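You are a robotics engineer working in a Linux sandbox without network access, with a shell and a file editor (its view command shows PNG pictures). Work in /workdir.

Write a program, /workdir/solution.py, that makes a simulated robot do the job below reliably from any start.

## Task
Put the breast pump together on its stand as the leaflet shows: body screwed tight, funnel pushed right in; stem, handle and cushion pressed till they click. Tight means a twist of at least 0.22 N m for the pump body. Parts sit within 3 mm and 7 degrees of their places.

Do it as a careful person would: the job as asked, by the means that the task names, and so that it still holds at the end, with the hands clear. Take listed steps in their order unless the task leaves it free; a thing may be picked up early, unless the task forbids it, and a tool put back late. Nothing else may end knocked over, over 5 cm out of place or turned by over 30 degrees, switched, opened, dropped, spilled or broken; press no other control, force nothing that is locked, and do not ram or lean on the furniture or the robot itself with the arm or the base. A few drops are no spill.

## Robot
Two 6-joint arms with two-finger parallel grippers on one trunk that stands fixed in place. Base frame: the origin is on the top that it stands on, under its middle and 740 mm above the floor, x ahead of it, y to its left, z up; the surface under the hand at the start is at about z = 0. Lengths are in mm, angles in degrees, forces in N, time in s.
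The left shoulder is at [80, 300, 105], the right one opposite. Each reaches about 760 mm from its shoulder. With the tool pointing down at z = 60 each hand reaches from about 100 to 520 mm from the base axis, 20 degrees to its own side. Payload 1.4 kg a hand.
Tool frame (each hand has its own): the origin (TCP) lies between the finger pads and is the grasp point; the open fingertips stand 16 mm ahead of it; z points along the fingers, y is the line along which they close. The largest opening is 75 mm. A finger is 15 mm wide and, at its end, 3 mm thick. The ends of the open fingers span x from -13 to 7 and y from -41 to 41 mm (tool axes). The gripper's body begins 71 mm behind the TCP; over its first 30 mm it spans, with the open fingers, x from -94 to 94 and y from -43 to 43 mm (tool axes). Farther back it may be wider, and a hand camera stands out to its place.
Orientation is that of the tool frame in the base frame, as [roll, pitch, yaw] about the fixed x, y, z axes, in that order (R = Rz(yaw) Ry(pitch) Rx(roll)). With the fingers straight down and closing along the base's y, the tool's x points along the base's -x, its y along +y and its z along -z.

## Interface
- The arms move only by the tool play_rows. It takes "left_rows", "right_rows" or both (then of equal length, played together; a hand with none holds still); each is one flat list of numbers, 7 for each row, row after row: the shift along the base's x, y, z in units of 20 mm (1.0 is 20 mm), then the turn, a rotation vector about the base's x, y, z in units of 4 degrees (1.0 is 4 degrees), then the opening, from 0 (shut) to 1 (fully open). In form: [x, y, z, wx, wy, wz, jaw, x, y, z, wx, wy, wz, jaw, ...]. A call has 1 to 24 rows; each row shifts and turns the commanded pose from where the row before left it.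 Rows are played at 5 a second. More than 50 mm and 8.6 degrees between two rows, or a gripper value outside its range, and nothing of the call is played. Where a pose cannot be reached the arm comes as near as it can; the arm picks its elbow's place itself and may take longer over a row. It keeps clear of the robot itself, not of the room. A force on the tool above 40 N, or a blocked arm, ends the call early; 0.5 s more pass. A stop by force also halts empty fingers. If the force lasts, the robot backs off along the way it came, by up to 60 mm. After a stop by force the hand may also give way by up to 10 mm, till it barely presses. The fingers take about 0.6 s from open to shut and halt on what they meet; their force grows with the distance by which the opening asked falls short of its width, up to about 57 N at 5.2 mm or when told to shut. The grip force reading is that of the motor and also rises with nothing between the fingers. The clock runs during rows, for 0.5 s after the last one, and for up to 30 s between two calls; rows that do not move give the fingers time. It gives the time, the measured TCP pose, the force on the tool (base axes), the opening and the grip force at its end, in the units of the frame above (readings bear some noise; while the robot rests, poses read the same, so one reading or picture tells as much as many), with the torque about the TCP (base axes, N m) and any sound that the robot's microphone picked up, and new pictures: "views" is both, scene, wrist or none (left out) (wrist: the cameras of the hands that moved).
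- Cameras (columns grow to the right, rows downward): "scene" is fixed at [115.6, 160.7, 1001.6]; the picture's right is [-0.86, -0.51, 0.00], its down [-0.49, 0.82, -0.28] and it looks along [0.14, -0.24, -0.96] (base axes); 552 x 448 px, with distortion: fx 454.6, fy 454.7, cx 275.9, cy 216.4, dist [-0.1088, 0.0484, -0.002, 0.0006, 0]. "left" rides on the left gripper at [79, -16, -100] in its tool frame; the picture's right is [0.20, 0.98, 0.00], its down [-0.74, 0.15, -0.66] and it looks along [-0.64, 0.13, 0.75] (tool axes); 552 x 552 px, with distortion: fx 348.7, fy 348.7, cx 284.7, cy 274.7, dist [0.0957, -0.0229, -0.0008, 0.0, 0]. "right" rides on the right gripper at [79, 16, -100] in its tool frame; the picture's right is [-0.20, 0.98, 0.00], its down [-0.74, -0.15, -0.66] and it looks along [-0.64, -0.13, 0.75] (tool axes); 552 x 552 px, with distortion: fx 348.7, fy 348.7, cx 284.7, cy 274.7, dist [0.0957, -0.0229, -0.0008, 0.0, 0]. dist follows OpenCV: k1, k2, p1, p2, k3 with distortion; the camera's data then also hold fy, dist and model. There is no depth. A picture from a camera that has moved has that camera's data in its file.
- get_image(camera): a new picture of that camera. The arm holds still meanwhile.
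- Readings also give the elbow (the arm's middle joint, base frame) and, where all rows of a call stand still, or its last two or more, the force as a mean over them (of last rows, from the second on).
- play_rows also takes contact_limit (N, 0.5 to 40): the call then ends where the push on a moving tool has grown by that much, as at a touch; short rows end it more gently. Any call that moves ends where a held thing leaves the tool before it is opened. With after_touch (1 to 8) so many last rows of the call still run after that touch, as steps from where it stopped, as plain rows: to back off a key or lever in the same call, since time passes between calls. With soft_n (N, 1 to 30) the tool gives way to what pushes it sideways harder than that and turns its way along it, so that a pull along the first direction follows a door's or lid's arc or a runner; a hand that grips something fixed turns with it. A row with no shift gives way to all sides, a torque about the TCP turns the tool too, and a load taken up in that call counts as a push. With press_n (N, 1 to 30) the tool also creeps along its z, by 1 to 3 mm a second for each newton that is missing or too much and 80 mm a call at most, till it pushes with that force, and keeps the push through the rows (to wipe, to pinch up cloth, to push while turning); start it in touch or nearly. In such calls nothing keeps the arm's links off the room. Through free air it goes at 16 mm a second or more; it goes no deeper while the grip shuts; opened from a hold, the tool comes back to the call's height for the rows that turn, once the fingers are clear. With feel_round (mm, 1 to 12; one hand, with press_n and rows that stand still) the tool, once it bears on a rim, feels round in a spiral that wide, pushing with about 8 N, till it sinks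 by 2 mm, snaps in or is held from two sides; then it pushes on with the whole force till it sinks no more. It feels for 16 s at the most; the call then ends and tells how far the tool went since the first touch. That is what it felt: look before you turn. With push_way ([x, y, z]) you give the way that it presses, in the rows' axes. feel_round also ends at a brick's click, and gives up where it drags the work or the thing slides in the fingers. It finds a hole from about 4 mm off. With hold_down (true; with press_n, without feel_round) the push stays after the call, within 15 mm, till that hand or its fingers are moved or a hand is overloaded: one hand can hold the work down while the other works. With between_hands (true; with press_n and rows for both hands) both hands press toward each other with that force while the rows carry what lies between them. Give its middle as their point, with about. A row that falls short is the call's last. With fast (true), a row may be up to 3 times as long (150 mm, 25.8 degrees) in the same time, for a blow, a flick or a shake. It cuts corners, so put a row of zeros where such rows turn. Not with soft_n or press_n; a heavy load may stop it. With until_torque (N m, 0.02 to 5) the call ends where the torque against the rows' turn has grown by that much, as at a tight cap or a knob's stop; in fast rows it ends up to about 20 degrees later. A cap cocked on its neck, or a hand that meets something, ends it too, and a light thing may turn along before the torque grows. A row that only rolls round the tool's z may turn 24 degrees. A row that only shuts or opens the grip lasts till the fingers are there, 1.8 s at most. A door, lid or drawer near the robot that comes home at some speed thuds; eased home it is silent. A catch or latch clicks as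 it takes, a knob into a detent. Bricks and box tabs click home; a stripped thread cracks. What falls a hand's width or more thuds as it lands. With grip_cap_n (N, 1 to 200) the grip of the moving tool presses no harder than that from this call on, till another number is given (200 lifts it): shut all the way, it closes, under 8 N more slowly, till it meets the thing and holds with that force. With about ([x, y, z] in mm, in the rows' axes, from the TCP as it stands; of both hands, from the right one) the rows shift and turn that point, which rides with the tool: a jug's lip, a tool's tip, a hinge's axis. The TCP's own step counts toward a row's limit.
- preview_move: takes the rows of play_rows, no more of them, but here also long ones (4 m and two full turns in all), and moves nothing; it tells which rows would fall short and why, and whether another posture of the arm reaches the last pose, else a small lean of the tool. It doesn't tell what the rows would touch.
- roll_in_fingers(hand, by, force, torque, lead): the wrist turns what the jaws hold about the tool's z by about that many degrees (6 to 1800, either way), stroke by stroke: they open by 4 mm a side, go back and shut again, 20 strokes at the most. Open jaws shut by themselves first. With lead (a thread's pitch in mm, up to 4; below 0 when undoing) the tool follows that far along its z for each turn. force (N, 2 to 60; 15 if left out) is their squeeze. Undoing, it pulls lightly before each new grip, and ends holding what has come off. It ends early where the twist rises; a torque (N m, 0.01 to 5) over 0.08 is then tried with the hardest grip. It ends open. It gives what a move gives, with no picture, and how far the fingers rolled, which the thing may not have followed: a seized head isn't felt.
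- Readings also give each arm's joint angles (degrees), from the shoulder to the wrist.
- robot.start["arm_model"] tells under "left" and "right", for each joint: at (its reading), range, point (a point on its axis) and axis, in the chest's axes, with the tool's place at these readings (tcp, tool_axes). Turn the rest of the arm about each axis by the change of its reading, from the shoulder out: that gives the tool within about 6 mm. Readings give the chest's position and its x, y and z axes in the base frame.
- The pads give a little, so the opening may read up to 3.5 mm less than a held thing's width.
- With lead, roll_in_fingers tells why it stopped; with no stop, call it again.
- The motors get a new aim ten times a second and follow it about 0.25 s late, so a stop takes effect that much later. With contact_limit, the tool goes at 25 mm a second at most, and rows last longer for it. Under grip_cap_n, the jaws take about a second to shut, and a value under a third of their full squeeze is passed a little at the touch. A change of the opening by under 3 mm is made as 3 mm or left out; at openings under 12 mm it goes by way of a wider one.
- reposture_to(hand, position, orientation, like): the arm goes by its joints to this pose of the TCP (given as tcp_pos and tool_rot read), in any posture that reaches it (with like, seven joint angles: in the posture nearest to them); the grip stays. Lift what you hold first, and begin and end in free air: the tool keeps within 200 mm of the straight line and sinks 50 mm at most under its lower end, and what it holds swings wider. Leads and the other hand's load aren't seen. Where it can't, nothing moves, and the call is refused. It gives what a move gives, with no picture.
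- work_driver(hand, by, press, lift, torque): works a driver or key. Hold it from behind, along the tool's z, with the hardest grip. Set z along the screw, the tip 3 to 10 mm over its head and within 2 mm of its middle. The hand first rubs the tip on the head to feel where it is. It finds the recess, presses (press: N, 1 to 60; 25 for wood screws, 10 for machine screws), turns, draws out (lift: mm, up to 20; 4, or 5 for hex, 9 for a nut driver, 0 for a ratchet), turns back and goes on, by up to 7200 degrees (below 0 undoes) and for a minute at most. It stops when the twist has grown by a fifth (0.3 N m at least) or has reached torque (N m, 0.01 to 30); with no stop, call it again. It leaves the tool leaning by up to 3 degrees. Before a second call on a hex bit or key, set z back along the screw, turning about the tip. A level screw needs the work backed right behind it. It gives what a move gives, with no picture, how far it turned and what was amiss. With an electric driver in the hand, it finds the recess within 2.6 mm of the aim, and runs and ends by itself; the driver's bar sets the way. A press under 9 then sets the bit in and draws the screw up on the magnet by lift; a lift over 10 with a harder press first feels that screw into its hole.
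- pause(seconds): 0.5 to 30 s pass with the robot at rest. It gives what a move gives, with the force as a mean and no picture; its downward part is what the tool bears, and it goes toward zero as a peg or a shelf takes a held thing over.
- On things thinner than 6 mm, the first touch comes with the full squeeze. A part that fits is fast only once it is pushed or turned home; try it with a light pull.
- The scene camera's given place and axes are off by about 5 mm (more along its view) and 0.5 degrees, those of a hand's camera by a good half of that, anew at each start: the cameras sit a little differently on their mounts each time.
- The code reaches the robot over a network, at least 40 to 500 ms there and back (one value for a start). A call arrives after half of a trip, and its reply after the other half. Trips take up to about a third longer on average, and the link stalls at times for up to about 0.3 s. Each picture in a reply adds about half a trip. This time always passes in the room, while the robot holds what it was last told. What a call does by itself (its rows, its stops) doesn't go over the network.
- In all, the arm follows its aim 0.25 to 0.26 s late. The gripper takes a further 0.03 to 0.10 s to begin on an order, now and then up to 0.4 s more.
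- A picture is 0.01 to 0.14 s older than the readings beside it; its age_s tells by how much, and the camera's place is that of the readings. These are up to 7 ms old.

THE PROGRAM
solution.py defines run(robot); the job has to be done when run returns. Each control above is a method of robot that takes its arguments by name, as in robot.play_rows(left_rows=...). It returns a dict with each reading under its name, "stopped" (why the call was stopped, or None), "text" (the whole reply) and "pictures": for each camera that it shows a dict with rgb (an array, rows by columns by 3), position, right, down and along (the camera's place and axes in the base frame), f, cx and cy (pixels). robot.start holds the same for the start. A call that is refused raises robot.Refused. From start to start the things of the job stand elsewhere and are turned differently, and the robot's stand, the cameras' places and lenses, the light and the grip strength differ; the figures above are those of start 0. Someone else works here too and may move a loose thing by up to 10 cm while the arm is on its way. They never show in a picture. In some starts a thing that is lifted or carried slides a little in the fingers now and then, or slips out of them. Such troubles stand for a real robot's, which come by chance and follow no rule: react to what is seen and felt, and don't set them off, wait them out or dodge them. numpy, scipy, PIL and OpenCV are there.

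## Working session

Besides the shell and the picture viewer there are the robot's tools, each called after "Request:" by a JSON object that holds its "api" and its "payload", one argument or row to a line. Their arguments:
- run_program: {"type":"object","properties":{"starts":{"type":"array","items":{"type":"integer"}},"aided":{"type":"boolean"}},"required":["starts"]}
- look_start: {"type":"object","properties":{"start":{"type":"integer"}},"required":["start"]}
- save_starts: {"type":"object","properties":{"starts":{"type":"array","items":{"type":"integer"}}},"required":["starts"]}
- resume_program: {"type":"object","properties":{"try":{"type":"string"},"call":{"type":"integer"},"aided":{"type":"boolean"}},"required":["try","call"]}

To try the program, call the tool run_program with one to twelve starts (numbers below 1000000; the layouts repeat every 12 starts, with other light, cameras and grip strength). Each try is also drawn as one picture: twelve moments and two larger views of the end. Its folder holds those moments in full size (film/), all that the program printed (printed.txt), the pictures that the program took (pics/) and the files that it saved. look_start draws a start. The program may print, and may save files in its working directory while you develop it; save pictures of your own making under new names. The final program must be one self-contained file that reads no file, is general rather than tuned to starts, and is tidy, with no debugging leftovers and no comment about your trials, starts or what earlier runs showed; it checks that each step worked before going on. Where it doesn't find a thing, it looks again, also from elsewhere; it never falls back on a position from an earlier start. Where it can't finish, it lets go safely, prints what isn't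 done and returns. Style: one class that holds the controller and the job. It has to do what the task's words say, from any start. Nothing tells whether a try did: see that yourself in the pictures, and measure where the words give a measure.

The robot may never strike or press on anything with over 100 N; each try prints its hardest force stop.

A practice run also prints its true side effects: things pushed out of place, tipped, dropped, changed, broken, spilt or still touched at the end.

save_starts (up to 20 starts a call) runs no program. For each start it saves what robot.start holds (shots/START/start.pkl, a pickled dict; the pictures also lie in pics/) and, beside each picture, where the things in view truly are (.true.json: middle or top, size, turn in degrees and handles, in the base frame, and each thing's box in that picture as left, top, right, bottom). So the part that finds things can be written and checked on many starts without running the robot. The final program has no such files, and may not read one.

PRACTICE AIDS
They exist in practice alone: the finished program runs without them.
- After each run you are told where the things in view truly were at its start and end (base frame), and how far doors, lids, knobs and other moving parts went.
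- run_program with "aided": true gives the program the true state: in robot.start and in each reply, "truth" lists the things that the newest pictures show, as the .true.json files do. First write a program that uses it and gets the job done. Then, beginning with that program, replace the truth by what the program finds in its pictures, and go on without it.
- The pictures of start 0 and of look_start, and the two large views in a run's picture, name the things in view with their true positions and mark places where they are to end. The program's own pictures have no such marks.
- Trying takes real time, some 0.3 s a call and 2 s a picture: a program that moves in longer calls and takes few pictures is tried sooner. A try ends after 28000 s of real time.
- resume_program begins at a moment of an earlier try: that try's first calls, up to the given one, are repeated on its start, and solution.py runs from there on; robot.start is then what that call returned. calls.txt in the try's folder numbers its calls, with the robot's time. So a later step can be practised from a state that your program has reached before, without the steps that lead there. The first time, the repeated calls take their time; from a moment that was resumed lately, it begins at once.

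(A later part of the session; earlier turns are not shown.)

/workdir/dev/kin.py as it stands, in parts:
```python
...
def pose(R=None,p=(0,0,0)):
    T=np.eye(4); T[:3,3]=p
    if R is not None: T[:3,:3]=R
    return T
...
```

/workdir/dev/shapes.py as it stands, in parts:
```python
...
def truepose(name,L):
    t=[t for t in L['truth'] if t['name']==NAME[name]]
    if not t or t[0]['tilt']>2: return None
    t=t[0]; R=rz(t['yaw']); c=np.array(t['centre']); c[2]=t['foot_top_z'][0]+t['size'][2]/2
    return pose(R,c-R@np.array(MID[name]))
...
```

```bash
cd /workdir/dev; cat vis.py shapes.py
```

```text
from kin import *
import cv2
from types import SimpleNamespace as NS
from scipy.spatial import ConvexHull

def apply(T, P): return np.asarray(P, float) @ T[:3, :3].T + T[:3, 3]
def unit(v): return v / (np.linalg.norm(v, axis=-1, keepdims=True) + 1e-12)

def lathe(profile, T=np.eye(4), n=60):
    a = np.array(profile, float); b = np.roll(a, -1, 0)
    keep = (a[:, 0] > 0) | (b[:, 0] > 0)
    nrm = unit(np.c_[(b - a)[:, 1], -(b - a)[:, 0]]); prev = np.roll(nrm, 1, 0)
    t = np.arange(n) * 2 * np.pi / n; h = np.pi / n
    def ring(rz_, ang): return np.stack([rz_[:, :1] * np.cos(ang), rz_[:, :1] * np.sin(ang), rz_[:, 1:] + 0 * ang], -1).reshape(-1, 3)
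    c = a[:, 0] > 0; m = keep & (np.abs(nrm[:, 0]) > 0.02)
    sharp = np.r_[np.repeat((nrm * prev).sum(1)[c] < 0.85, n), np.zeros(m.sum() * n, bool)]
    A = np.r_[ring(a[c], t - h), ring(a[m], t)]; B = np.r_[ring(a[c], t + h), ring(b[m], t)]
    N1 = np.r_[ring(prev[c], t), ring(nrm[m], t - h)]; N2 = np.r_[ring(nrm[c], t), ring(nrm[m], t + h)]
    A[:c.sum() * n, :2] *= 1 + h * h / 3; B[:c.sum() * n, :2] *= 1 + h * h / 3
    return moved(NS(A=A, B=B, N1=N1, N2=N2, sharp=sharp, solids=[('lathe', np.eye(4), np.c_[a, b][keep], A)]), T)

def hull(points):
    P = np.array(points, float); H = ConvexHull(P); rows = []
    for f, (tri, nb) in enumerate(zip(H.simplices, H.neighbors)):
        for k in range(3):
            n1, n2 = H.equations[f, :3], H.equations[nb[k], :3]
            if nb[k] > f and n1 @ n2 < 0.9999:
                i, j = sorted((tri[k - 1], tri[k - 2])); rows.append(((i, j), (P[i], P[j], n1, n2)))
    A, B, N1, N2 = np.array([r for _, r in sorted(rows, key=lambda r: r[0])]).transpose(1, 0, 2)
    return NS(A=A, B=B, N1=N1, N2=N2, sharp=(N1 * N2).sum(1) < 0.85, solids=[('hull', np.eye(4), np.unique(H.equations.round(6), axis=0), P)])

def prism(xz, half):
    half = np.broadcast_to(half, len(xz))
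    return hull([(x, s * w, z) for (x, z), w in zip(xz, half) for s in (-1, 1)])

def moved(s, T):
    R = T[:3, :3]
    return NS(A=apply(T, s.A), B=apply(T, s.B), N1=s.N1 @ R.T, N2=s.N2 @ R.T, sharp=s.sharp, solids=[(k, T @ F, d, p) for k, F, d, p in s.solids])

def union(*shapes):
    u = NS(**{k: np.concatenate([getattr(s, k) for s in shapes]) for k in ('A', 'B', 'N1', 'N2', 'sharp')})
    u.solids = [x for s in shapes for x in s.solids]
    return u

def first_hit(solids, eye, P):
    """Share of the way from the eye to each point at which a solid is first met (inf for none)."""
    best = np.full(len(P), np.inf)
    for kind, F, data, _ in solids:
        o = (eye - F[:3, 3]) @ F[:3, :3]; d = (P - eye) @ F[:3, :3]
        with np.errstate(all='ignore'):
            if kind == 'hull':
                rate = d @ data[:, :3].T; t = -(data[:, :3] @ o + data[:, 3]) / rate
                near = np.where(rate < 0, t, 0).max(1); far = np.where(rate >= 0, t, np.inf).min(1)
                best = np.minimum(best, np.where((near < far) & (near > 0), near, np.inf)); continue
            r0, z0, r1, z1 = data.T; dr, dz = r1 - r0, z1 - z0
            u = r0 * dz + dr * (o[2] - z0); v = dr * d[:, 2:]
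            a = dz * dz * (d[:, :2] ** 2).sum(1)[:, None] - v * v
            b = dz * dz * (d[:, :2] @ o[:2])[:, None] - u * v
            root = np.sqrt(np.where(np.abs(dz) < 1e-3, 0, b * b - a * (dz * dz * (o[:2] @ o[:2]) - u * u)))
            for t in ((-b - root) / a, (-b + root) / a):
                r = np.hypot(o[0] + t * d[:, :1], o[1] + t * d[:, 1:2]) - r0; z = o[2] + t * d[:, 2:] - z0
                s = (r * dr + z * dz) / (dr * dr + dz * dz)
                ok = (t > 0) & (s >= 0) & (s <= 1) & (np.abs(r * dz - z * dr) < 0.05 * np.hypot(dr, dz))
                best = np.minimum(best, np.where(ok, t, np.inf).min(1))
    return best

def make_view(pic, T=None):
    img = cv2.GaussianBlur(np.asarray(pic['rgb'], np.float32), (0, 0), 0.7)
    if T is None: T = pose(Rot.from_matrix(np.array([pic['right'], pic['down'], pic['along']]).T).as_matrix(), pic['position'])
    y = img.mean(2); opp = np.dstack([y, 1.2 * (img[..., 0] - img[..., 1]), 0.8 * (img[..., 2] - y) * 1.5])
    return NS(T=T, rgb=np.asarray(pic['rgb']), img=img, gx=cv2.Scharr(opp, -1, 1, 0) / 32, gy=cv2.Scharr(opp, -1, 0, 1) / 32,
              f=np.array([pic['f'], pic.get('fy', pic['f'])]), c=np.array([pic['cx'], pic['cy']]), dist=np.array(pic['dist'], float), blocked=None)

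def project(v, Pc):
    x = Pc[..., :2] / np.maximum(Pc[..., 2:], 1.0); x = np.clip(x, -1.3, 1.3)
    r2 = (x * x).sum(-1, keepdims=True); k1, k2, p1, p2, k3 = v.dist
    xy = x[..., :1] * x[..., 1:]
    x = x * (1 + r2 * (k1 + r2 * (k2 + r2 * k3))) + 2 * xy * [p1, p2] + (r2 + 2 * x * x) * [p2, p1]
    return x * v.f + v.c

def rays(v, px):
    K = np.array([[v.f[0], 0, v.c[0]], [0, v.f[1], v.c[1]], [0, 0, 1]])
    x = cv2.undistortPoints(np.asarray(px, float).reshape(-1, 1, 2), K, v.dist).reshape(-1, 2)
    return unit(np.c_[x, np.ones(len(x))])

def sample(img, px):
    px = np.asarray(px, np.float32); flat = px.reshape(-1, 2); n = len(flat); pad = -n % 256
    m = np.r_[flat, np.zeros((pad, 2), np.float32)].reshape(-1, 256, 2)
    out = cv2.remap(img, m, None, cv2.INTER_LINEAR, borderMode=cv2.BORDER_CONSTANT)
    return out.reshape(n + pad, -1)[:n].reshape(px.shape[:-1] + img.shape[2:])

def outline(v, shape, C, others=(), step=2.5):
    """Points on the visible edges of a shape at pose C in the camera's frame."""
    eye = inv(C)[:3, 3]; to = eye - (shape.A + shape.B) / 2
    f1, f2 = (shape.N1 * to).sum(1) > 0, (shape.N2 * to).sum(1) > 0
    idx = np.flatnonzero((f1 != f2) | (shape.sharp & f1))
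    a, b = project(v, apply(C, shape.A[idx])), project(v, apply(C, shape.B[idx]))
    size = np.linalg.norm(b - a, axis=1); n = np.clip(np.round(size / step), 1, 80).astype(int)
    k = np.repeat(np.arange(len(idx)), n); s = (np.arange(n.sum()) - np.repeat(np.cumsum(n) - n, n) + 0.5) / n[k]
    e = idx[k]; P = shape.A[e] + (shape.B[e] - shape.A[e]) * s[:, None]
    out = unit(shape.N1[e] + shape.N2[e]); Pc = apply(C, P); px = project(v, Pc)
    H, W = v.rgb.shape[:2]
    inside = (px[:, 0] > 3) & (px[:, 0] < W - 4) & (px[:, 1] > 3) & (px[:, 1] < H - 4) & (Pc[:, 2] > 15)
    own = first_hit(shape.solids, eye, P + 0.35 * out) > 1
    ok = own & inside
    if len(others): ok &= first_hit(others, np.zeros(3), apply(C, P + 0.35 * out)) > 1
    t = unit(b - a)[k]; nrm = np.c_[t[:, 1], -t[:, 0]]
    nrm *= np.where(((project(v, apply(C, P + out)) - px) * nrm).sum(1) < 0, -1, 1)[:, None]
    rim = (f1 != f2)[e]; w = np.minimum(size / n, 2 * step)[k] / step * np.where(rim, 1.0, 0.5)
    return NS(P=P[ok], Pc=Pc[ok], px=px[ok], n=nrm[ok], w=w[ok], rim=rim[ok], e=e[ok], s=s[ok], shown=w[ok].sum() / max(w[own].sum(), 1e-6))

def strength(v, px, n):
    gx, gy = sample(v.gx, px), sample(v.gy, px)
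    across = np.linalg.norm(gx * n[..., :1] + gy * n[..., 1:], axis=-1)
    along = np.linalg.norm(gx * n[..., 1:] - gy * n[..., :1], axis=-1)
    return np.maximum(across - 0.8 * along, 0)

def match(v, o, reach):
    """Offset along each normal to the likeliest image edge, and how clear that edge is."""
    offs = np.arange(-np.ceil(reach) - 1, np.ceil(reach) + 1.1, 0.5)
    g = strength(v, o.px[:, None] + offs[:, None] * o.n[:, None], o.n[:, None])
    mid = g[:, 1:-1]; peak = (mid >= g[:, :-2]) & (mid > g[:, 2:])
    merit = peak * mid / (mid + 6) * np.exp(-0.5 * (offs[1:-1] / (0.7 * reach)) ** 2)
    k = merit.argmax(1); i = np.arange(len(k))
    l, m, r = g[i, np.maximum(k - 1, 0)], g[i, k + 1], g[i, np.minimum(k + 3, len(offs) - 1)]
    off = offs[k + 1] + np.clip(0.5 * (l - r) / np.minimum(l - 2 * m + r, -1e-6), -0.5, 0.5)
    return off, (merit[i, k] > 0) * m * m / (m * m + 9)

def jacobian(v, o, C, centre):
    """Change of each normal offset with a turn (degrees) about centre and a shift of the shape, in its own axes."""
    d = (project(v, o.Pc[:, None] + 0.1 * np.eye(3)) - o.px[:, None]) / 0.1
    g = (d * o.n[:, None]).sum(2) @ C[:3, :3]
    return np.c_[np.radians(np.cross(o.P - centre, g)), g]

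def nudge(x, centre):
    R = vrot(x[:3]); return pose(R, centre - R @ centre + x[3:])

def offset(T, centre):
    return np.r_[rotv(T[:3, :3]), apply(T, centre) - centre]

def refine(v, shape, C, prior, info, centre, others=(), reaches=(6, 4, 3, 2, 1.5, 1.5)):
    H = np.zeros((6, 6)); quality = 0; o = None
    for reach in reaches:
        o = outline(v, shape, C, others)
        if len(o.w) < 12: return NS(C=C, H=H, quality=0, shown=0, n=0)
        off, clear = match(v, o, reach); J = jacobian(v, o, C, centre)
        x = np.zeros(6); x0 = offset(inv(C) @ prior, centre)
        for _ in range(4):
            res = off - J @ x
            w = o.w * clear / (1 + (res / (0.35 * reach)) ** 2) ** 2 * 0.25
            H = J.T @ (J * w[:, None])
            x = np.linalg.solve(H + info, J.T @ (w * off) + info @ x0)
        C = C @ nudge(x, centre)
        quality = (o.w * clear * np.exp(-0.5 * ((off - J @ x) / 0.7) ** 2)).sum() / o.w.sum()
    return NS(C=C, H=H, quality=quality, shown=o.shown, n=o.w.sum())

def slide(v, shape, C, centre, span, others=(), depths=(0.92, 0.96, 1, 1.04, 1.08), keep=4):
    """Poses, best first, at which the outline meets image edges when shifted by up to span pixels."""
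    found = []; mid = apply(C, centre); u0 = project(v, mid)
    o = outline(v, shape, C, others, step=4)
    if len(o.w) < 8: return []
    lo = np.maximum(o.px.min(0) - span - 12, 0).astype(int); hi = (o.px.max(0) + span + 12).astype(int)
    gx, gy = (g[lo[1]:hi[1], lo[0]:hi[0]] for g in (v.gx, v.gy))
    maps = []
    for a in np.arange(8) * np.pi / 8:
        g = np.maximum(np.linalg.norm(gx * np.cos(a) + gy * np.sin(a), axis=2) - 0.8 * np.linalg.norm(gx * np.sin(a) - gy * np.cos(a), axis=2), 0).astype(np.float32)
        g = cv2.GaussianBlur(cv2.dilate(g / (g + 5), np.ones((3, 3), np.uint8)), (0, 0), 1.0)
        maps.append(np.pad(g, 2 * span + 40, constant_values=0.15))
    bins = np.round(np.arctan2(o.n[:, 1], o.n[:, 0]) / np.pi * 8).astype(int) % 8
    for depth in depths:
        px = np.round(u0 + (o.px - u0) / depth - lo).astype(int) + span + 40
        S = np.zeros((2 * span + 1, 2 * span + 1), np.float32)
        for (x, y), b, w in zip(px, bins, o.w): S += w * maps[b][y:y + 2 * span + 1, x:x + 2 * span + 1]
        S /= o.w.sum()
        ys, xs = np.nonzero(S == cv2.dilate(S, np.ones((7, 7), np.uint8)))
        for i in np.argsort(-S[ys, xs])[:keep]: found.append((S[ys[i], xs[i]], xs[i] - span, ys[i] - span, depth))
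    out = []
    for s, dx, dy, depth in sorted(found, reverse=True)[:keep]:
        ray = rays(v, u0 + (dx, dy))[0]; K = C.copy(); K[:3, 3] += ray / ray[2] * mid[2] * depth - mid
        out.append(K)
    return out

def draw(v, items, zoom=3, pad=15, others=()):
    os_ = [outline(v, s, C, others, step=1.5) for s, C in items]
    px = np.concatenate([o.px for o in os_])
    if not len(px): return np.zeros((50,50,3),np.uint8)
    lo = np.maximum(px.min(0) - pad, 0).astype(int); hi = (px.max(0) + pad).astype(int)
    crop = v.rgb[lo[1]:hi[1], lo[0]:hi[0]]
    if zoom > 20: zoom = zoom / max(crop.shape[:2])
    im = cv2.resize(crop, None, fx=zoom, fy=zoom, interpolation=cv2.INTER_CUBIC)
    for j,o in enumerate(os_):
        for p, r in zip(((o.px - lo + 0.5) * zoom - 0.5).round().astype(int), o.rim):
            if 0 <= p[1] < im.shape[0]-1 and 0 <= p[0] < im.shape[1]-1: im[p[1]:p[1]+1+(zoom>2.5), p[0]:p[0]+1+(zoom>2.5)] = [(255, 0, 0),(0,200,0),(255,0,255)][j%3] if r else (0, 0, 255)
    return im[::-1, ::-1] if v.rgb.shape[0] == 552 else im

def tile(ims, path, width=1500):
    rows=[[]]; w=0
    for im in ims:
        if w+im.shape[1]>width and rows[-1]: rows.append([]); w=0
        rows[-1].append(im); w+=im.shape[1]
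    W=max(sum(i.shape[1] for i in r) for r in rows); out=np.zeros((sum(max(i.shape[0] for i in r) for r in rows),W,3),np.uint8); y=0
    for r in rows:
        x=0
        for i in r: out[y:y+i.shape[0],x:x+i.shape[1]]=i; x+=i.shape[1]
        y+=max(i.shape[0] for i in r)
    cv2.imwrite(path,out[...,::-1])
from vis import *
def only(s,k): return NS(A=s.A[k],B=s.B[k],N1=s.N1[k],N2=s.N2[k],sharp=s.sharp[k],solids=s.solids)
def box(x0,x1,h,z0,z1): return prism([(x0,z0),(x1,z0),(x1,z1),(x0,z1)],h)
def bar(a,b,t,h):
    a,b=np.array(a,float),np.array(b,float); d=unit(b-a); n=np.array([-d[1],d[0]])*t/2
    return prism([a-n,b-n,b+n,a+n],h)
def _finger():
    secs=[[(x,y-0.15+0.042*(16-z),z) for x,y in ((a,0),(b,0),(b,t),(a,t))] for a,b,t,z in ((6.4,-4.1,2.76,15.5),(6.1,-14.5,4.22,6.5),(6.3,-30,6.5,-11.3),(6.25,-60,21.1,-50))]
    s=union(*[hull(a+b) for a,b in zip(secs,secs[1:])]); s.sharp[:]=False
    return only(s,(np.abs(s.A[:,2]-s.B[:,2])>1e-6)|(s.A[:,2]>15))
FINGER=_finger()
def jaws(gap):
    a=moved(FINGER,pose(None,(0,gap/2,0))); return union(a,moved(a,np.diag([1.,-1,1,1])))
PALM=box(-94,12,75,-110,-50)
PORT=pose(ry(-55),(0,0,39.5))
SH=dict(
 stand=lathe([(0,0),(46,0),(46,2.9),(32,11),(29.5,24),(26.7,24),(26.7,2.5),(0,2.5)]),
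 bottle=lathe([(0,0),(21.5,0),(25,3.1),(25,75.5),(15.8,82.9),(15.8,96),(13.5,96),(13.5,81),(0,81)]),
 body=union(lathe([(0,16),(17.2,16),(17.2,0),(21.5,0),(21.5,13.9),(13.5,28.8),(13.5,63.9),(24.8,76),(24.8,86.1),(21.6,86.1),(21.6,93),(20.6,94),(17.3,94),(17.3,76.8),(0,76.8)]),
      lathe([(0,8.5),(14.6,8.5),(14.6,52.3),(11.7,52.3),(11.7,30),(0,30)],PORT),box(20,29.5,5.4,72.5,85.4)),
 valve=lathe([(0,0),(4.5,0),(8.9,15),(9.2,15),(12.9,17.6),(12.9,24.1),(16.5,24.1),(16.5,26.1),(8.1,26.1),(8.1,35.8),(6.9,37),(3.9,37),(3.9,26.1),(0,26.1)]),
 diaphragm=lathe([(0,0),(13.9,0),(17,4.1),(17,16.5),(20.5,16.5),(20.5,18.5),(6.5,18.5),(6.5,28.8),(5.3,30),(0,30)]),
 stem=lathe([(0,11),(6.7,11),(6.7,0),(9.5,0),(9.5,15.6),(4.2,18.8),(4.2,27.8),(6,28.8),(6,31.8),(5.2,33),(0,33)]),
 funnel=lathe([(8.1,0),(11,0),(11,25.8),(13.3,25.8),(13.3,47),(29.3,67.1),(29.3,70),(26.2,70),(10.4,48.6),(10.4,27.8),(8.1,27.8)]),
 cushion=lathe([(8,0),(9.9,0),(26.5,21.1),(29.5,21.1),(29.5,27.5),(28,29),(24.5,29),(8,3.2)]),
 handle=union(lathe([(21.8,0),(24.5,0),(24.5,10.7),(22.3,16.8),(19,20.3),(12,22),(9.9,22),(9.9,19),(21.8,9)]),bar((20.8,14),(42,10.6),6,8.2),bar((40.8,10.6),(60.2,-23.2),5,8.2),bar((60.2,-23.2),(66.7,-81),5,8.2)))
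NAME=dict(stand='pump stand',bottle='milk collecting bottle',body='pump body',valve='duckbill valve',diaphragm='pump diaphragm',stem='pull stem',funnel='pump funnel',cushion='funnel cushion',handle='pump handle')
MID=dict(stand=(0,0,12),bottle=(0,0,48),body=(-10.8,0,47),valve=(0,0,18.5),diaphragm=(0,0,15),stem=(0,0,16.5),funnel=(0,0,35),cushion=(0,0,14.5),handle=(22.5,0,-30))
def truepose(name,L):
    t=[t for t in L['truth'] if t['name']==NAME[name]]
    if not t or t[0]['tilt']>2: return None
    t=t[0]; R=rz(t['yaw']); c=np.array(t['centre']); c[2]=t['foot_top_z'][0]+t['size'][2]/2
    return pose(R,c-R@np.array(MID[name]))
def mount(h,pics):
    from base import CAM
    C0=inv(CAM[h]); ctr=CAM[h][:3,3]; info=np.diag([1/.25**2]*3+[1/3**2]*3); v,gap=pics[0]; S=jaws(gap)
    r=max((refine(v,S,C0@pose(None,d),C0,info,ctr,reaches=(14,10,8,6,4,3,2,1.5)) for d in [(0,0,0),(4,0,0),(-4,0,0),(0,4,0),(0,-4,0),(0,0,4),(0,0,-4)]),key=lambda r:r.quality)
    C=r.C
    for v,gap in pics[1:]:
        info=info+r.H; r=refine(v,jaws(gap),C,C,info,ctr,reaches=(4,3,2,1.5)); C=r.C
    return inv(C)
```

View /workdir/start0/pics/000_scene.png

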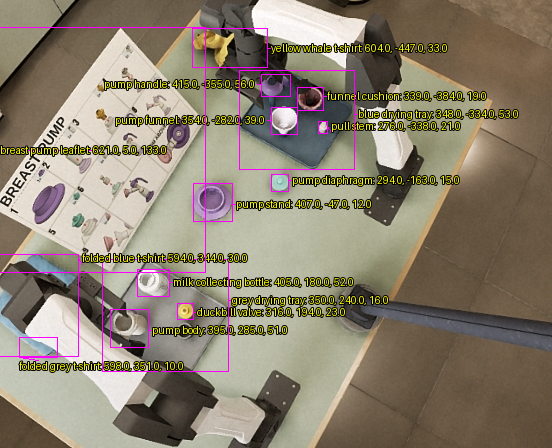

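```bash
cd /workdir; ls pics runs/*; cat dev/mont.py dev/crop.py dev/m6.py dev/m7.py; python -c "
import json
for t in json.load(open('shots/0/pics/000_scene.true.json')): print(t)
"
```

```text
pics:
leaf0.png
lefts.png
m.png
m2.png
rights.png
scenes0.png
scenes1.png

runs/002_start10:
pics

runs/003_start0:
calls.txt
film
film.png
log.pkl
pics
printed.txt
solution.py

runs/004_start1:
calls.txt
cam.pkl
film
film.png
log.pkl
pics
printed.txt
solution.py

runs/005_start0:
calls.txt
film
film.png
log.pkl
pics
printed.txt
solution.py

runs/006_start2:
calls.txt
cam.pkl
film
film.png
log.pkl
pics
printed.txt
solution.py

runs/006_start8:
calls.txt
cam.pkl
film
film.png
log.pkl
pics
printed.txt
solution.py

runs/006_start9:
calls.txt
cam.pkl
film
film.png
log.pkl
pics
printed.txt
solution.py
import sys
from PIL import Image, ImageDraw
def mont(out, files, cols=3, scale=1.0, rot=False):
    ims=[Image.open(f).convert('RGB') for f in files]
    if rot: ims=[i.rotate(180) for i in ims]
    w=max(i.width for i in ims); h=max(i.height for i in ims)
    rows=(len(ims)+cols-1)//cols
    W=Image.new('RGB',(w*min(cols,len(ims)),h*rows))
    for k,(i,f) in enumerate(zip(ims,files)):
        d=ImageDraw.Draw(i); d.rectangle((0,0,130,12),fill=(0,0,0)); d.text((2,0),f.split('/')[-1],fill=(255,255,0))
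        W.paste(i,((k%cols)*w,(k//cols)*h))
    if scale!=1: W=W.resize((int(W.width*scale),int(W.height*scale)),Image.LANCZOS)
    W.save(out)
if __name__=='__main__':
    a=sys.argv[1:]
    mont(a[0],a[4:],int(a[1]),float(a[2]),bool(int(a[3])))
from vis import *
def crop(f,box,z,rot=True):
    im=cv2.imread(f)[...,::-1]
    if rot: im=im[::-1,::-1]
    return cv2.resize(np.ascontiguousarray(im[box[1]:box[3],box[0]:box[2]]),None,fx=z,fy=z,interpolation=cv2.INTER_CUBIC)
from base import *
from vis import *
import sys
from scipy.optimize import least_squares
def grav(h,q):
    F=chain(h,q); pts=[(apply(F[1],(0,0,132)),1.4,1),(apply(F[2],(130,0,50)),1.0,2),(apply(F[3],(50,0,30)),.45,3),(apply(F[4],(20,0,0)),.4,4),(apply(F[5],(60,0,0)),.6,5)]
    ax=[None,F[1][:3,1],F[2][:3,1],F[3][:3,1],F[4][:3,2]*SIDE[h],-F[5][:3,0]*SIDE[h]]; t=np.zeros(6)
    for j in range(1,6): t[j]=sum(ax[j]@np.cross((p-F[j][:3,3])/1000,(0,0,-9.81*m)) for p,m,l in pts if l>=j)
    return t
for run in sys.argv[1:]:
  res=pickle.load(open(run+'/cam.pkl','rb'))
  for h,D in res.items():
    for mode in ('offset','gravity','base'):
        def err(x,d):
            q=d.q+x[:6]
            if mode!='offset': q=q+grav(h,d.q)*np.r_[0,x[6:9],x[8],x[8]]
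            T=fk(h,q)
            if mode=='base': T=nudge(x[9:15],np.array([60,300*SIDE[h],0.]))@T
            return offset(inv(d.C)@inv(T@d.M),d.ctr)
        def f(x):
            r=[np.linalg.cholesky(np.linalg.inv(np.linalg.inv(d.H+1e-4*np.eye(6))+np.diag([.3**2]*3+[.7**2]*3))).T@err(x,d) for d in D]
            return np.r_[np.concatenate(r),x[:6]/3,x[6:9]/1,x[9:12]/1,x[12:]/3]
        s=least_squares(f,np.zeros(15),loss='soft_l1'); E=np.array([err(s.x,d) for d in D])
        print(run[-7:],h,len(D),mode.ljust(7),'cost',round(s.cost),'rms',(1.48*np.median(np.abs(E),0)).round(2),'x',s.x[:{'offset':6,'gravity':9,'base':15}[mode]].round(1))
from base import *
from param import *
from shapes import *
import param,sys
param.INIT.update(
 funnel={'ri': 8.1, 'r0': 11, 'z0': 25.8, 'r1': 13.3, 'z1': 47, 'R': 29.3, 'z2': 67.1, 'H': 70.0, 'r3': 26.2, 'r4': 10.4, 'z4': 48.6},
 cushion={'ri': 8, 'r0': 9.9, 'r1': 26.5, 'z1': 21.1, 'R': 29.5, 'z2': 27.5, 'r3': 28, 'H': 29.0, 'r4': 24.5, 'z5': 3.2},
 handle={'R': 24.5, 'z1': 10.7, 'r2': 22.3, 'z2': 16.8, 'r3': 19, 'z3': 20.3, 'r4': 12.0, 'H': 22, 'ri': 9.9, 'x0': 22, 'a0': 14.0, 'x1': 40.8, 'a1': 10.6, 'x2': 60.2, 'a2': -23.2, 'x3': 66.7, 'a3': -81.0, 't': 5.0, 'h': 8.2},
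 stand={'R': 46.0, 'r1': 46, 'z1': 2.9, 'r2': 32, 'z2': 11.0, 'r4': 29.5, 'H': 24.0, 'ri': 26.7, 'zf': 2.5},
 bottle={'r0': 21.5, 'z0': 3.1, 'R': 25.0, 'z1': 75.5, 'rn': 15.8, 'z2': 82.9, 'H': 96.0, 'ri': 13.5})
param.FIX['funnel']=dict(H=70,R=29.4)
logs=[pickle.load(open(f'/workdir/runs/{r}/log.pkl','rb')) for r in ('006_start2','006_start8','006_start9','005_start0','004_start1')]
ims=[]
for name in sys.argv[1:]:
    obs=[];S=build(name,INIT[name]); ctr=np.array(MID[name])
    for log in logs:
      for h in SIDE:
        M=mount(h,[(make_view(log[0]['pictures'][h]),75)])
        for L in log[1:]:
            if h not in L['pictures'] or L[h+'_finger_gap']<70: continue
            T=truepose(name,L)
            if T is None: continue
            v=make_view(L['pictures'][h]); W=inv(v.T@inv(CAM[h])@M); C0=W@T
            if np.linalg.norm(apply(C0,ctr))>250: continue
            ot=moved(union(jaws(74),PALM),inv(M)).solids+[s for n in SH if n!=name and truepose(n,L) is not None for s in moved(SH[n],W@truepose(n,L)).solids]
            if outline(v,S,C0,ot).shown<.8: continue
            c=[refine(v,S,C,C0,np.diag([.1,.1,.1,.003,.003,.003]),ctr,ot) for C in slide(v,S,C0,ctr,35,ot)]
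            b=max(c,key=lambda r:r.quality)
            if b.quality>.5 and b.shown>.8: obs.append(NS(v=v,C=b.C,others=ot,C0=C0,q=b.quality))
    obs=obs[::max(1,len(obs)//14)]
    p=fitshape(name,INIT[name],obs,reaches=(5,4,3,3,2,2,1.5,1.5,1.5)); print(name,len(obs),p)
    S=build(name,p); print('  ',[float(round(refine(ob.v,S,ob.C,ob.C,np.eye(6)*1e-2,ctr,ob.others,(1.5,)).quality,2)) for ob in obs])
    if name in ('funnel','handle'): ims+=[draw(ob.v,[(S,ob.C)],330,6,ob.others) for ob in obs[::max(1,len(obs)//5)][:5]]
tile(ims,'/workdir/pics/m.png')
time_s
things
```

View /workdir/pics/leaf0.png

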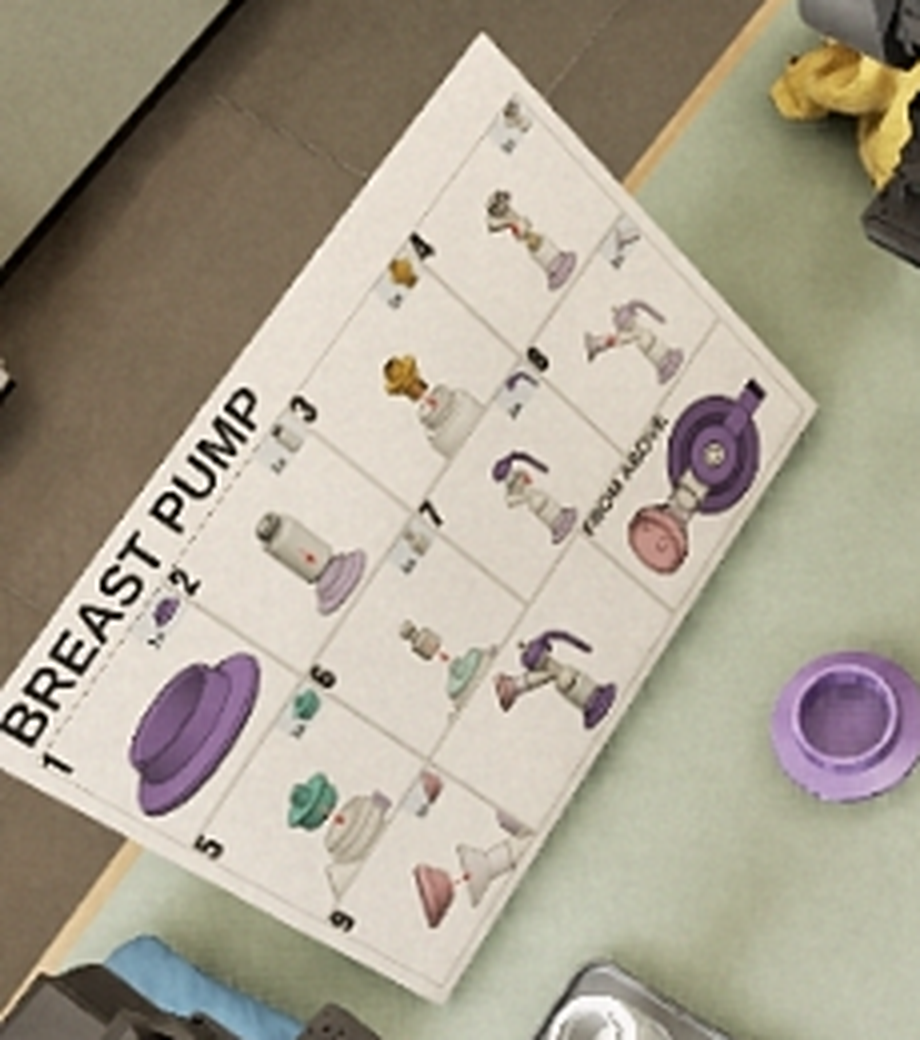

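View /workdir/pics/m.png

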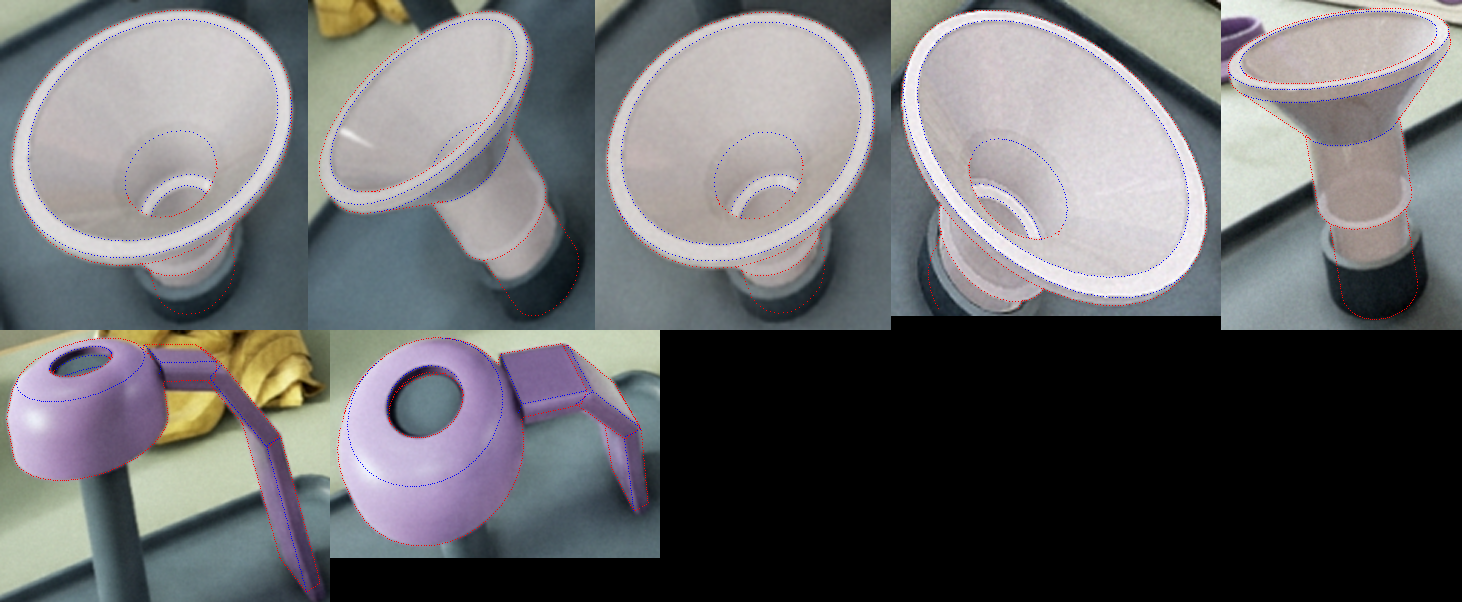

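```bash
cd /workdir; python -c "
import json
for t in json.load(open('shots/0/pics/000_scene.true.json'))['things']: print(t)
"; cat dev/param.py; ls runs/006_start2/pics | head -60
```

```text
{'name': 'pump stand', 'centre': [407.0, -47.0, 12.0], 'size': [92.0, 92.0, 24.0], 'yaw': -99.0, 'tilt': 0, 'foot_top_z': [0.0, 24.0], 'box': [193, 183, 232, 221]}
{'name': 'milk collecting bottle', 'centre': [405.0, 180.0, 52.0], 'size': [50.0, 50.0, 96.0], 'yaw': -90.0, 'tilt': 0, 'foot_top_z': [4.0, 100.0], 'box': [137, 269, 169, 296]}
{'name': 'duckbill valve', 'centre': [316.0, 194.0, 23.0], 'size': [33.0, 33.0, 37.0], 'yaw': -164.0, 'tilt': 0, 'foot_top_z': [4.0, 41.0], 'box': [177, 303, 193, 319]}
{'name': 'pump diaphragm', 'centre': [294.0, -163.0, 15.0], 'size': [41.0, 41.0, 30.0], 'yaw': -10.0, 'tilt': 0, 'foot_top_z': [0.0, 30.0], 'box': [271, 174, 288, 191]}
{'name': 'pump funnel', 'centre': [354.0, -282.0, 39.0], 'size': [61.0, 59.0, 70.0], 'yaw': -91.0, 'tilt': 0, 'foot_top_z': [4.0, 74.0], 'box': [271, 107, 297, 134]}
{'name': 'pump body', 'centre': [395.0, 285.0, 51.0], 'size': [81.0, 50.0, 94.0], 'yaw': -90.0, 'tilt': 0, 'foot_top_z': [4.0, 98.0], 'box': [110, 309, 148, 347]}
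{'name': 'pull stem', 'centre': [276.0, -338.0, 21.0], 'size': [19.0, 19.0, 33.0], 'yaw': -91.0, 'tilt': 0, 'foot_top_z': [4.0, 37.0], 'box': [318, 121, 327, 133]}
{'name': 'pump handle', 'centre': [415.0, -355.0, 56.0], 'size': [94.0, 49.0, 104.0], 'yaw': -91.0, 'tilt': 0, 'foot_top_z': [4.0, 108.0], 'box': [261, 74, 290, 96]}
{'name': 'funnel cushion', 'centre': [339.0, -384.0, 19.0], 'size': [59.0, 59.0, 29.0], 'yaw': -91.0, 'tilt': 0, 'foot_top_z': [4.0, 33.0], 'box': [297, 87, 323, 110]}
{'name': 'blue drying tray', 'centre': [348.0, -334.0, 53.0], 'size': [200.0, 220.0, 106.0], 'yaw': -91.0, 'tilt': 0, 'foot_top_z': [0.0, 106.0], 'box': [239, 70, 354, 169]}
{'name': 'grey drying tray', 'centre': [350.0, 240.0, 16.0], 'size': [200.0, 220.0, 31.0], 'yaw': -90.0, 'tilt': 0, 'foot_top_z': [0.0, 31.0], 'box': [102, 259, 228, 371]}
{'name': 'folded blue t-shirt', 'centre': [594.0, 344.0, 30.0], 'size': [180.0, 199.0, 20.0], 'yaw': 91.0, 'tilt': 0, 'foot_top_z': [20.0, 41.0], 'box': [-10, 254, 78, 356]}
{'name': 'folded grey t-shirt', 'centre': [598.0, 351.0, 10.0], 'size': [180.0, 199.0, 20.0], 'yaw': 89.0, 'tilt': 0, 'foot_top_z': [-2.0, 22.0], 'box': [19, 337, 57, 357]}
{'name': 'yellow whale t-shirt', 'centre': [604.0, -447.0, 33.0], 'corners': [[526.0, -492.0, 2.0], [691.0, -519.0, 15.0], [686.0, -379.0, 8.0], [534.0, -370.0, 6.0]], 'top_z': 103.0, 'own_corners': [[692.0, -412.0, 13.0], [610.0, -407.0, 2.0], [527.0, -379.0, 4.0], [639.0, -539.0, 1.0]], 'lies_open': 0.21, 'neck': [523.0, -485.0, 6.0], 'box': [192, 28, 267, 67]}
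{'name': 'breast pump leaflet', 'centre': [621.0, 5.0, 133.0], 'size': [420.0, 193.0, 265.0], 'yaw': -87.0, 'tilt': 0, 'foot_top_z': [0.0, 265.0], 'box': [-9, 27, 205, 272]}
from vis import *
def box(x0,x1,h,z0,z1): return prism([(x0,z0),(x1,z0),(x1,z1),(x0,z1)],h)
def bar(a,b,t,h):
    a,b=np.array(a,float),np.array(b,float); d=unit(b-a); n=np.array([-d[1],d[0]])*t/2
    return prism([a-n,b-n,b+n,a+n],h)
def stand(p): return lathe([(0,0),(p.R,0),(p.r1,p.z1),(p.r2,p.z2),(p.r4,p.H),(p.ri,p.H),(p.ri,p.zf),(0,p.zf)])
def bottle(p): return lathe([(0,0),(p.r0,0),(p.R,p.z0),(p.R,p.z1),(p.rn,p.z2),(p.rn,p.H),(p.ri,p.H),(p.ri,p.z2-2),(0,p.z2-2)])
def body(p):
    main=lathe([(0,16),(17.2,16),(17.2,0),(p.r0,0),(p.r0,p.z0),(p.r1,p.z1),(p.r1,p.z2),(p.R,p.z3),(p.R,p.z4),(p.r5,p.z4),(p.r5,p.H-1),(p.r5-1,p.H),(p.ri,p.H),(p.ri,p.zf),(0,p.zf)])
    port=lathe([(0,p.s0),(p.pr,p.s0),(p.pr,p.s1),(p.pi,p.s1),(p.pi,p.s1-20),(0,p.s1-20)],pose(ry(-p.ang),(0,0,p.pz)))
    return union(main,port,box(20,p.tx,p.th,p.t0,p.t1))
def valve(p):
    main=lathe([(0,p.z0),(p.r0,p.z0),(p.r1,p.z1),(p.r1,p.z2),(p.R,p.z2),(p.R,p.z3),(p.r4,p.z3),(p.r4,p.H-1.2),(p.r4-1.2,p.H),(p.ri,p.H),(p.ri,p.z3),(0,p.z3)])
    return union(main,lathe([(0,0),(p.b0,0),(p.b1,p.z0),(0,p.z0)]))
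def diaphragm(p): return lathe([(0,0),(p.r0,0),(p.r1,p.z0),(p.r1,p.z1),(p.R,p.z1),(p.R,p.z2),(p.r3,p.z2),(p.r3,p.H-1.2),(p.r3-1.2,p.H),(0,p.H)])
def stem(p): return lathe([(0,11),(6.7,11),(6.7,0),(p.R,0),(p.R,p.z1),(p.r2,p.z2),(p.r2,p.z3),(p.r4,p.z4),(p.r4,p.z5),(p.r6,p.H),(0,p.H)])
def funnel(p): return lathe([(p.ri,0),(p.r0,0),(p.r0,p.z0),(p.r1,p.z0),(p.r1,p.z1),(p.R,p.z2),(p.R,p.H),(p.r3,p.H),(p.r4,p.z4),(p.r4,p.z0+2),(p.ri,p.z0+2)])
def cushion(p): return lathe([(p.ri,0),(p.r0,0),(p.r1,p.z1),(p.R,p.z1),(p.R,p.z2),(p.r3,p.H),(p.r4,p.H),(p.ri,p.z5)])
def handle(p):
    cap=lathe([(21.5,0),(p.R,0),(p.R,p.z1),(p.r2,p.z2),(p.r3,p.z3),(p.r4,p.H),(p.ri,p.H),(p.ri,p.H-3),(21.5,9)])
    return union(cap,bar((p.x0,p.a0),(p.x1,p.a1),p.t,p.h),bar((p.x1,p.a1),(p.x2,p.a2),p.t,p.h),bar((p.x2,p.a2),(p.x3,p.a3),p.t,p.h))
INIT=dict(
 stand=dict(R=46,r1=44,z1=4,r2=31,z2=9,r4=28.5,H=24,ri=25.7,zf=4),
 bottle=dict(r0=22,z0=3,R=25,z1=77,rn=15.8,z2=83,H=96,ri=13.4),
 body={'r0': 21.5, 'z0': 13.9, 'r1': 13.5, 'z1': 28.8, 'z2': 63.9, 'R': 24.8, 'z3': 76.0, 'z4': 86.1, 'r5': 21.6, 'H': 94.0, 'ri': 17.3, 'zf': 76.8, 's0': 8.5, 's1': 52.3, 'pr': 14.6, 'pi': 11.7, 'ang': 54.3, 'pz': 39.5, 'tx': 29.5, 'th': 5.4, 't0': 72.5, 't1': 85.4},
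 valve=dict(z0=15,r0=9.5,r1=11.5,z1=19,z2=24,R=16.5,z3=26,r4=7.5,H=37,ri=4,b0=4,b1=7.5),
 diaphragm={'r0': 13.9, 'z0': 4.1, 'r1': 17.0, 'z1': 16.5, 'R': 20.5, 'z2': 18.5, 'r3': 6.5, 'H': 30.0},
 stem={'R': 9.5, 'z1': 15.6, 'r2': 4.2, 'z2': 18.8, 'z3': 27.8, 'r4': 6.0, 'z4': 28.8, 'z5': 31.3, 'r6': 5.5, 'H': 33.0},
 funnel=dict(ri=7,r0=10,z0=24,r1=13,z1=46,R=30,z2=67,H=70,r3=27.5,r4=10.5,z4=48),
 cushion=dict(ri=7.5,r0=10,r1=26,z1=21,R=29.5,z2=27,r3=28,H=29,r4=24.5,z5=3),
 handle=dict(R=24.5,z1=10,r2=22.5,z2=16,r3=18,z3=21,r4=12,H=23,ri=9.5,x0=20,a0=16,x1=42,a1=13,x2=60,a2=-25,x3=67,a3=-80,t=5,h=8))
FIX=dict(stand=dict(R=46,H=24),bottle=dict(R=25,H=96),body=dict(H=94),valve=dict(R=16.5,H=37),diaphragm=dict(R=20.5,H=30),stem=dict(R=9.5,H=33),funnel=dict(H=70),cushion=dict(R=29.5,H=29),handle=dict(R=24.5))
def build(name,p): return globals()[name](NS(**p))
def fitshape(name,p,obs,reaches=(8,6,5,4,3,3,2,2,1.5,1.5,1.5),sig=3.):
    keys=list(p); p=dict(p); p0=dict(p); K=len(keys); n=len(obs); ctr=np.array([0,0,p['H']/2])
    for reach in reaches:
        S=build(name,p); Sd=[build(name,{**p,k:p[k]+0.02}) for k in keys]
        rows=[]
        for i,ob in enumerate(obs):
            o=outline(ob.v,S,ob.C,ob.others,step=1.5); off,clear=match(ob.v,o,reach); J=jacobian(ob.v,o,ob.C,ctr)
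            F=np.zeros((len(off),K+6*n)); F[:,K+6*i:K+6*i+6]=J
            for k,D in enumerate(Sd):
                if len(D.A)!=len(S.A): continue
                P=D.A[o.e]+(D.B[o.e]-D.A[o.e])*o.s[:,None]
                F[:,k]=((P-o.P)*J[:,3:]).sum(1)/0.02
            rows.append((F,off,o.w*clear))
        F,off,w0=(np.concatenate(a) for a in zip(*rows)); x=np.zeros(K+6*n)
        info=np.r_[[1/(0.1 if k in FIX[name] else sig)**2 for k in keys],np.tile([.05,.05,.05,.01,.01,.01],n)]
        x0=np.r_[[FIX[name].get(k,p0[k])-p[k] for k in keys],np.zeros(6*n)]
        for _ in range(5):
            w=w0/(1+((off-F@x)/(0.35*reach))**2)**2*0.15
            x=np.linalg.solve(F.T@(F*w[:,None])+np.diag(info),F.T@(w*off)+info*x0)
        for k,d in zip(keys,x): p[k]+=d
        for i,ob in enumerate(obs): ob.C=ob.C@nudge(x[K+6*i:K+6*i+6],ctr)
    return {k:round(float(v),1) for k,v in p.items()}
000_left.json
000_left.png
000_right.json
000_right.png
000_scene.json
000_scene.png
004_left.json
004_left.png
008_left.json
008_left.png
010_left.json
010_left.png
013_left.json
013_left.png
016_left.json
016_left.png
019_left.json
019_left.png
020_left.json
020_left.png
023_left.json
023_left.png
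026_left.json
026_left.png
028_left.json
028_left.png
030_left.json
030_left.png
031_left.json
031_left.png
033_left.json
033_left.png
037_left.json
037_left.png
041_left.json
041_left.png
043_left.json
043_left.png
044_left.json
044_left.png
047_left.json
047_left.png
050_left.json
050_left.png
054_left.json
054_left.png
058_left.json
058_left.png
062_left.json
062_left.png
067_right.json
067_right.png
070_right.json
070_right.png
073_right.json
073_right.png
076_right.json
076_right.png
079_right.json
079_right.png
```

```bash
cd /workdir; cat > /tmp/a.py <<'E'
import sys; sys.path.insert(0,'/workdir/dev')
from shapes import *
import json,glob
for s in range(12):
    tr={}
    for f in glob.glob(f'shots/{s}/pics/*.true.json'):
        for t in json.load(open(f))['things']: tr[t['name']]=t
    L={'truth':list(tr.values())}
    o=[]
    for tray,parts in (('blue drying tray',('funnel','handle','cushion','stem')),('grey drying tray',('bottle','body','valve'))):
        t=tr[tray]; W=inv(pose(rz(t['yaw']),t['centre'])); o.append(f"|{t['centre'][0]:.0f},{t['centre'][1]:.0f},{t['yaw']:.0f}:")
        for p in parts:
            T=truepose(p,L)
            o.append(f"{p[:3]}({(W@T)[0,3]:.0f},{(W@T)[1,3]:.0f})" if T is not None else '-')
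    for n in ('pump stand','pump diaphragm'): o.append(f"{n[5:8]}({tr[n]['centre'][0]:.0f},{tr[n]['centre'][1]:.0f})")
    t=tr['breast pump leaflet']; o.append(f"leaf({t['centre'][0]:.0f},{t['centre'][1]:.0f},{t['yaw']:.0f})")
    print(s,' '.join(o))
E
python /tmp/a.py; python dev/mont.py pics/m.png 3 0.95 1 runs/006_start2/pics/0{04,16,28,70,76,79}_*.png; ls runs/005_start0/pics/*.png | xargs -n1 basename | tr '\n' ' '
```

```text
0 |348,-334,-91: fun(-52,5) han(-3,67) cus(50,-8) ste(5,-72) |350,240,-90: bot(60,55) bod(-34,45) val(46,-34) sta(407,-47) dia(294,-163) leaf(621,5,-87)
1 |350,-341,-91: fun(-51,5) han(-2,67) cus(50,-8) ste(5,-72) |351,238,-92: bot(59,55) bod(-36,44) val(11,-16) sta(341,-38) dia(244,-186) leaf(616,-56,-93)
2 |314,-280,-91: fun(-52,5) han(-3,68) cus(50,-7) ste(5,-72) |290,298,-93: bot(60,55) bod(-35,45) val(139,-29) sta(357,-36) dia(222,-118) leaf(583,-30,-87)
3 |259,-370,-80: fun(-52,5) han(-1,67) cus(50,-9) ste(5,-72) |250,240,-90: bot(60,55) bod(-34,45) val(135,-124) sta(223,-57) dia(234,-170) leaf(527,-29,-85)
4 |308,-142,-95: fun(-53,4) han(-3,68) cus(50,-8) ste(5,-72) |294,427,-95: bot(60,55) bod(-34,44) val(60,-70) sta(298,152) dia(160,18) leaf(566,153,-95)
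5 |357,-352,-84: fun(-52,5) han(-2,68) cus(50,-8) ste(5,-72) |350,240,-90: bot(60,55) bod(-34,45) val(90,-59) sta(390,-48) dia(314,-174) leaf(607,-82,-90)
6 |265,-85,-87: fun(-53,6) han(-3,68) cus(50,-9) ste(4,-72) |250,490,-90: bot(60,55) bod(-34,45) val(15,-148) sta(307,202) dia(111,12) leaf(538,221,-91)
7 |253,-157,-91: fun(-52,6) han(-3,68) cus(50,-8) ste(4,-72) |250,440,-90: bot(60,55) bod(-34,45) val(154,-10) sta(265,183) dia(149,33) leaf(523,211,-92)
8 |366,-348,-101: fun(-52,5) han(-2,68) cus(50,-9) ste(5,-72) |345,242,-95: bot(60,54) bod(-34,45) val(53,-86) sta(305,-36) dia(316,-190) leaf(621,-84,-86)
9 |307,-269,-91: fun(-52,5) han(-3,68) cus(50,-7) ste(5,-72) |299,275,-93: bot(60,55) bod(-35,45) val(79,-56) sta(313,-48) dia(162,-169) leaf(579,-39,-93)
10 |350,-120,-90: fun(-52,5) han(-2,68) cus(50,-8) ste(5,-72) |340,440,-91: bot(60,55) bod(-35,45) - sta(397,180) dia(206,-13) leaf(636,131,-88)
11 |361,-173,-82: fun(-52,5) han(-2,68) cus(50,-8) ste(5,-71) |350,440,-90: bot(60,55) bod(-34,45) val(193,-51) sta(415,212) dia(218,-12) leaf(622,123,-94)
000_left.png 000_right.png 000_scene.png 004_left.png 006_left.png 007_left.png 008_left.png 017_right.png 018_right.png 019_right.png 021_right.png 026_right.png 030_right.png 031_right.png 032_right.png 033_right.png 037_left.png 
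```

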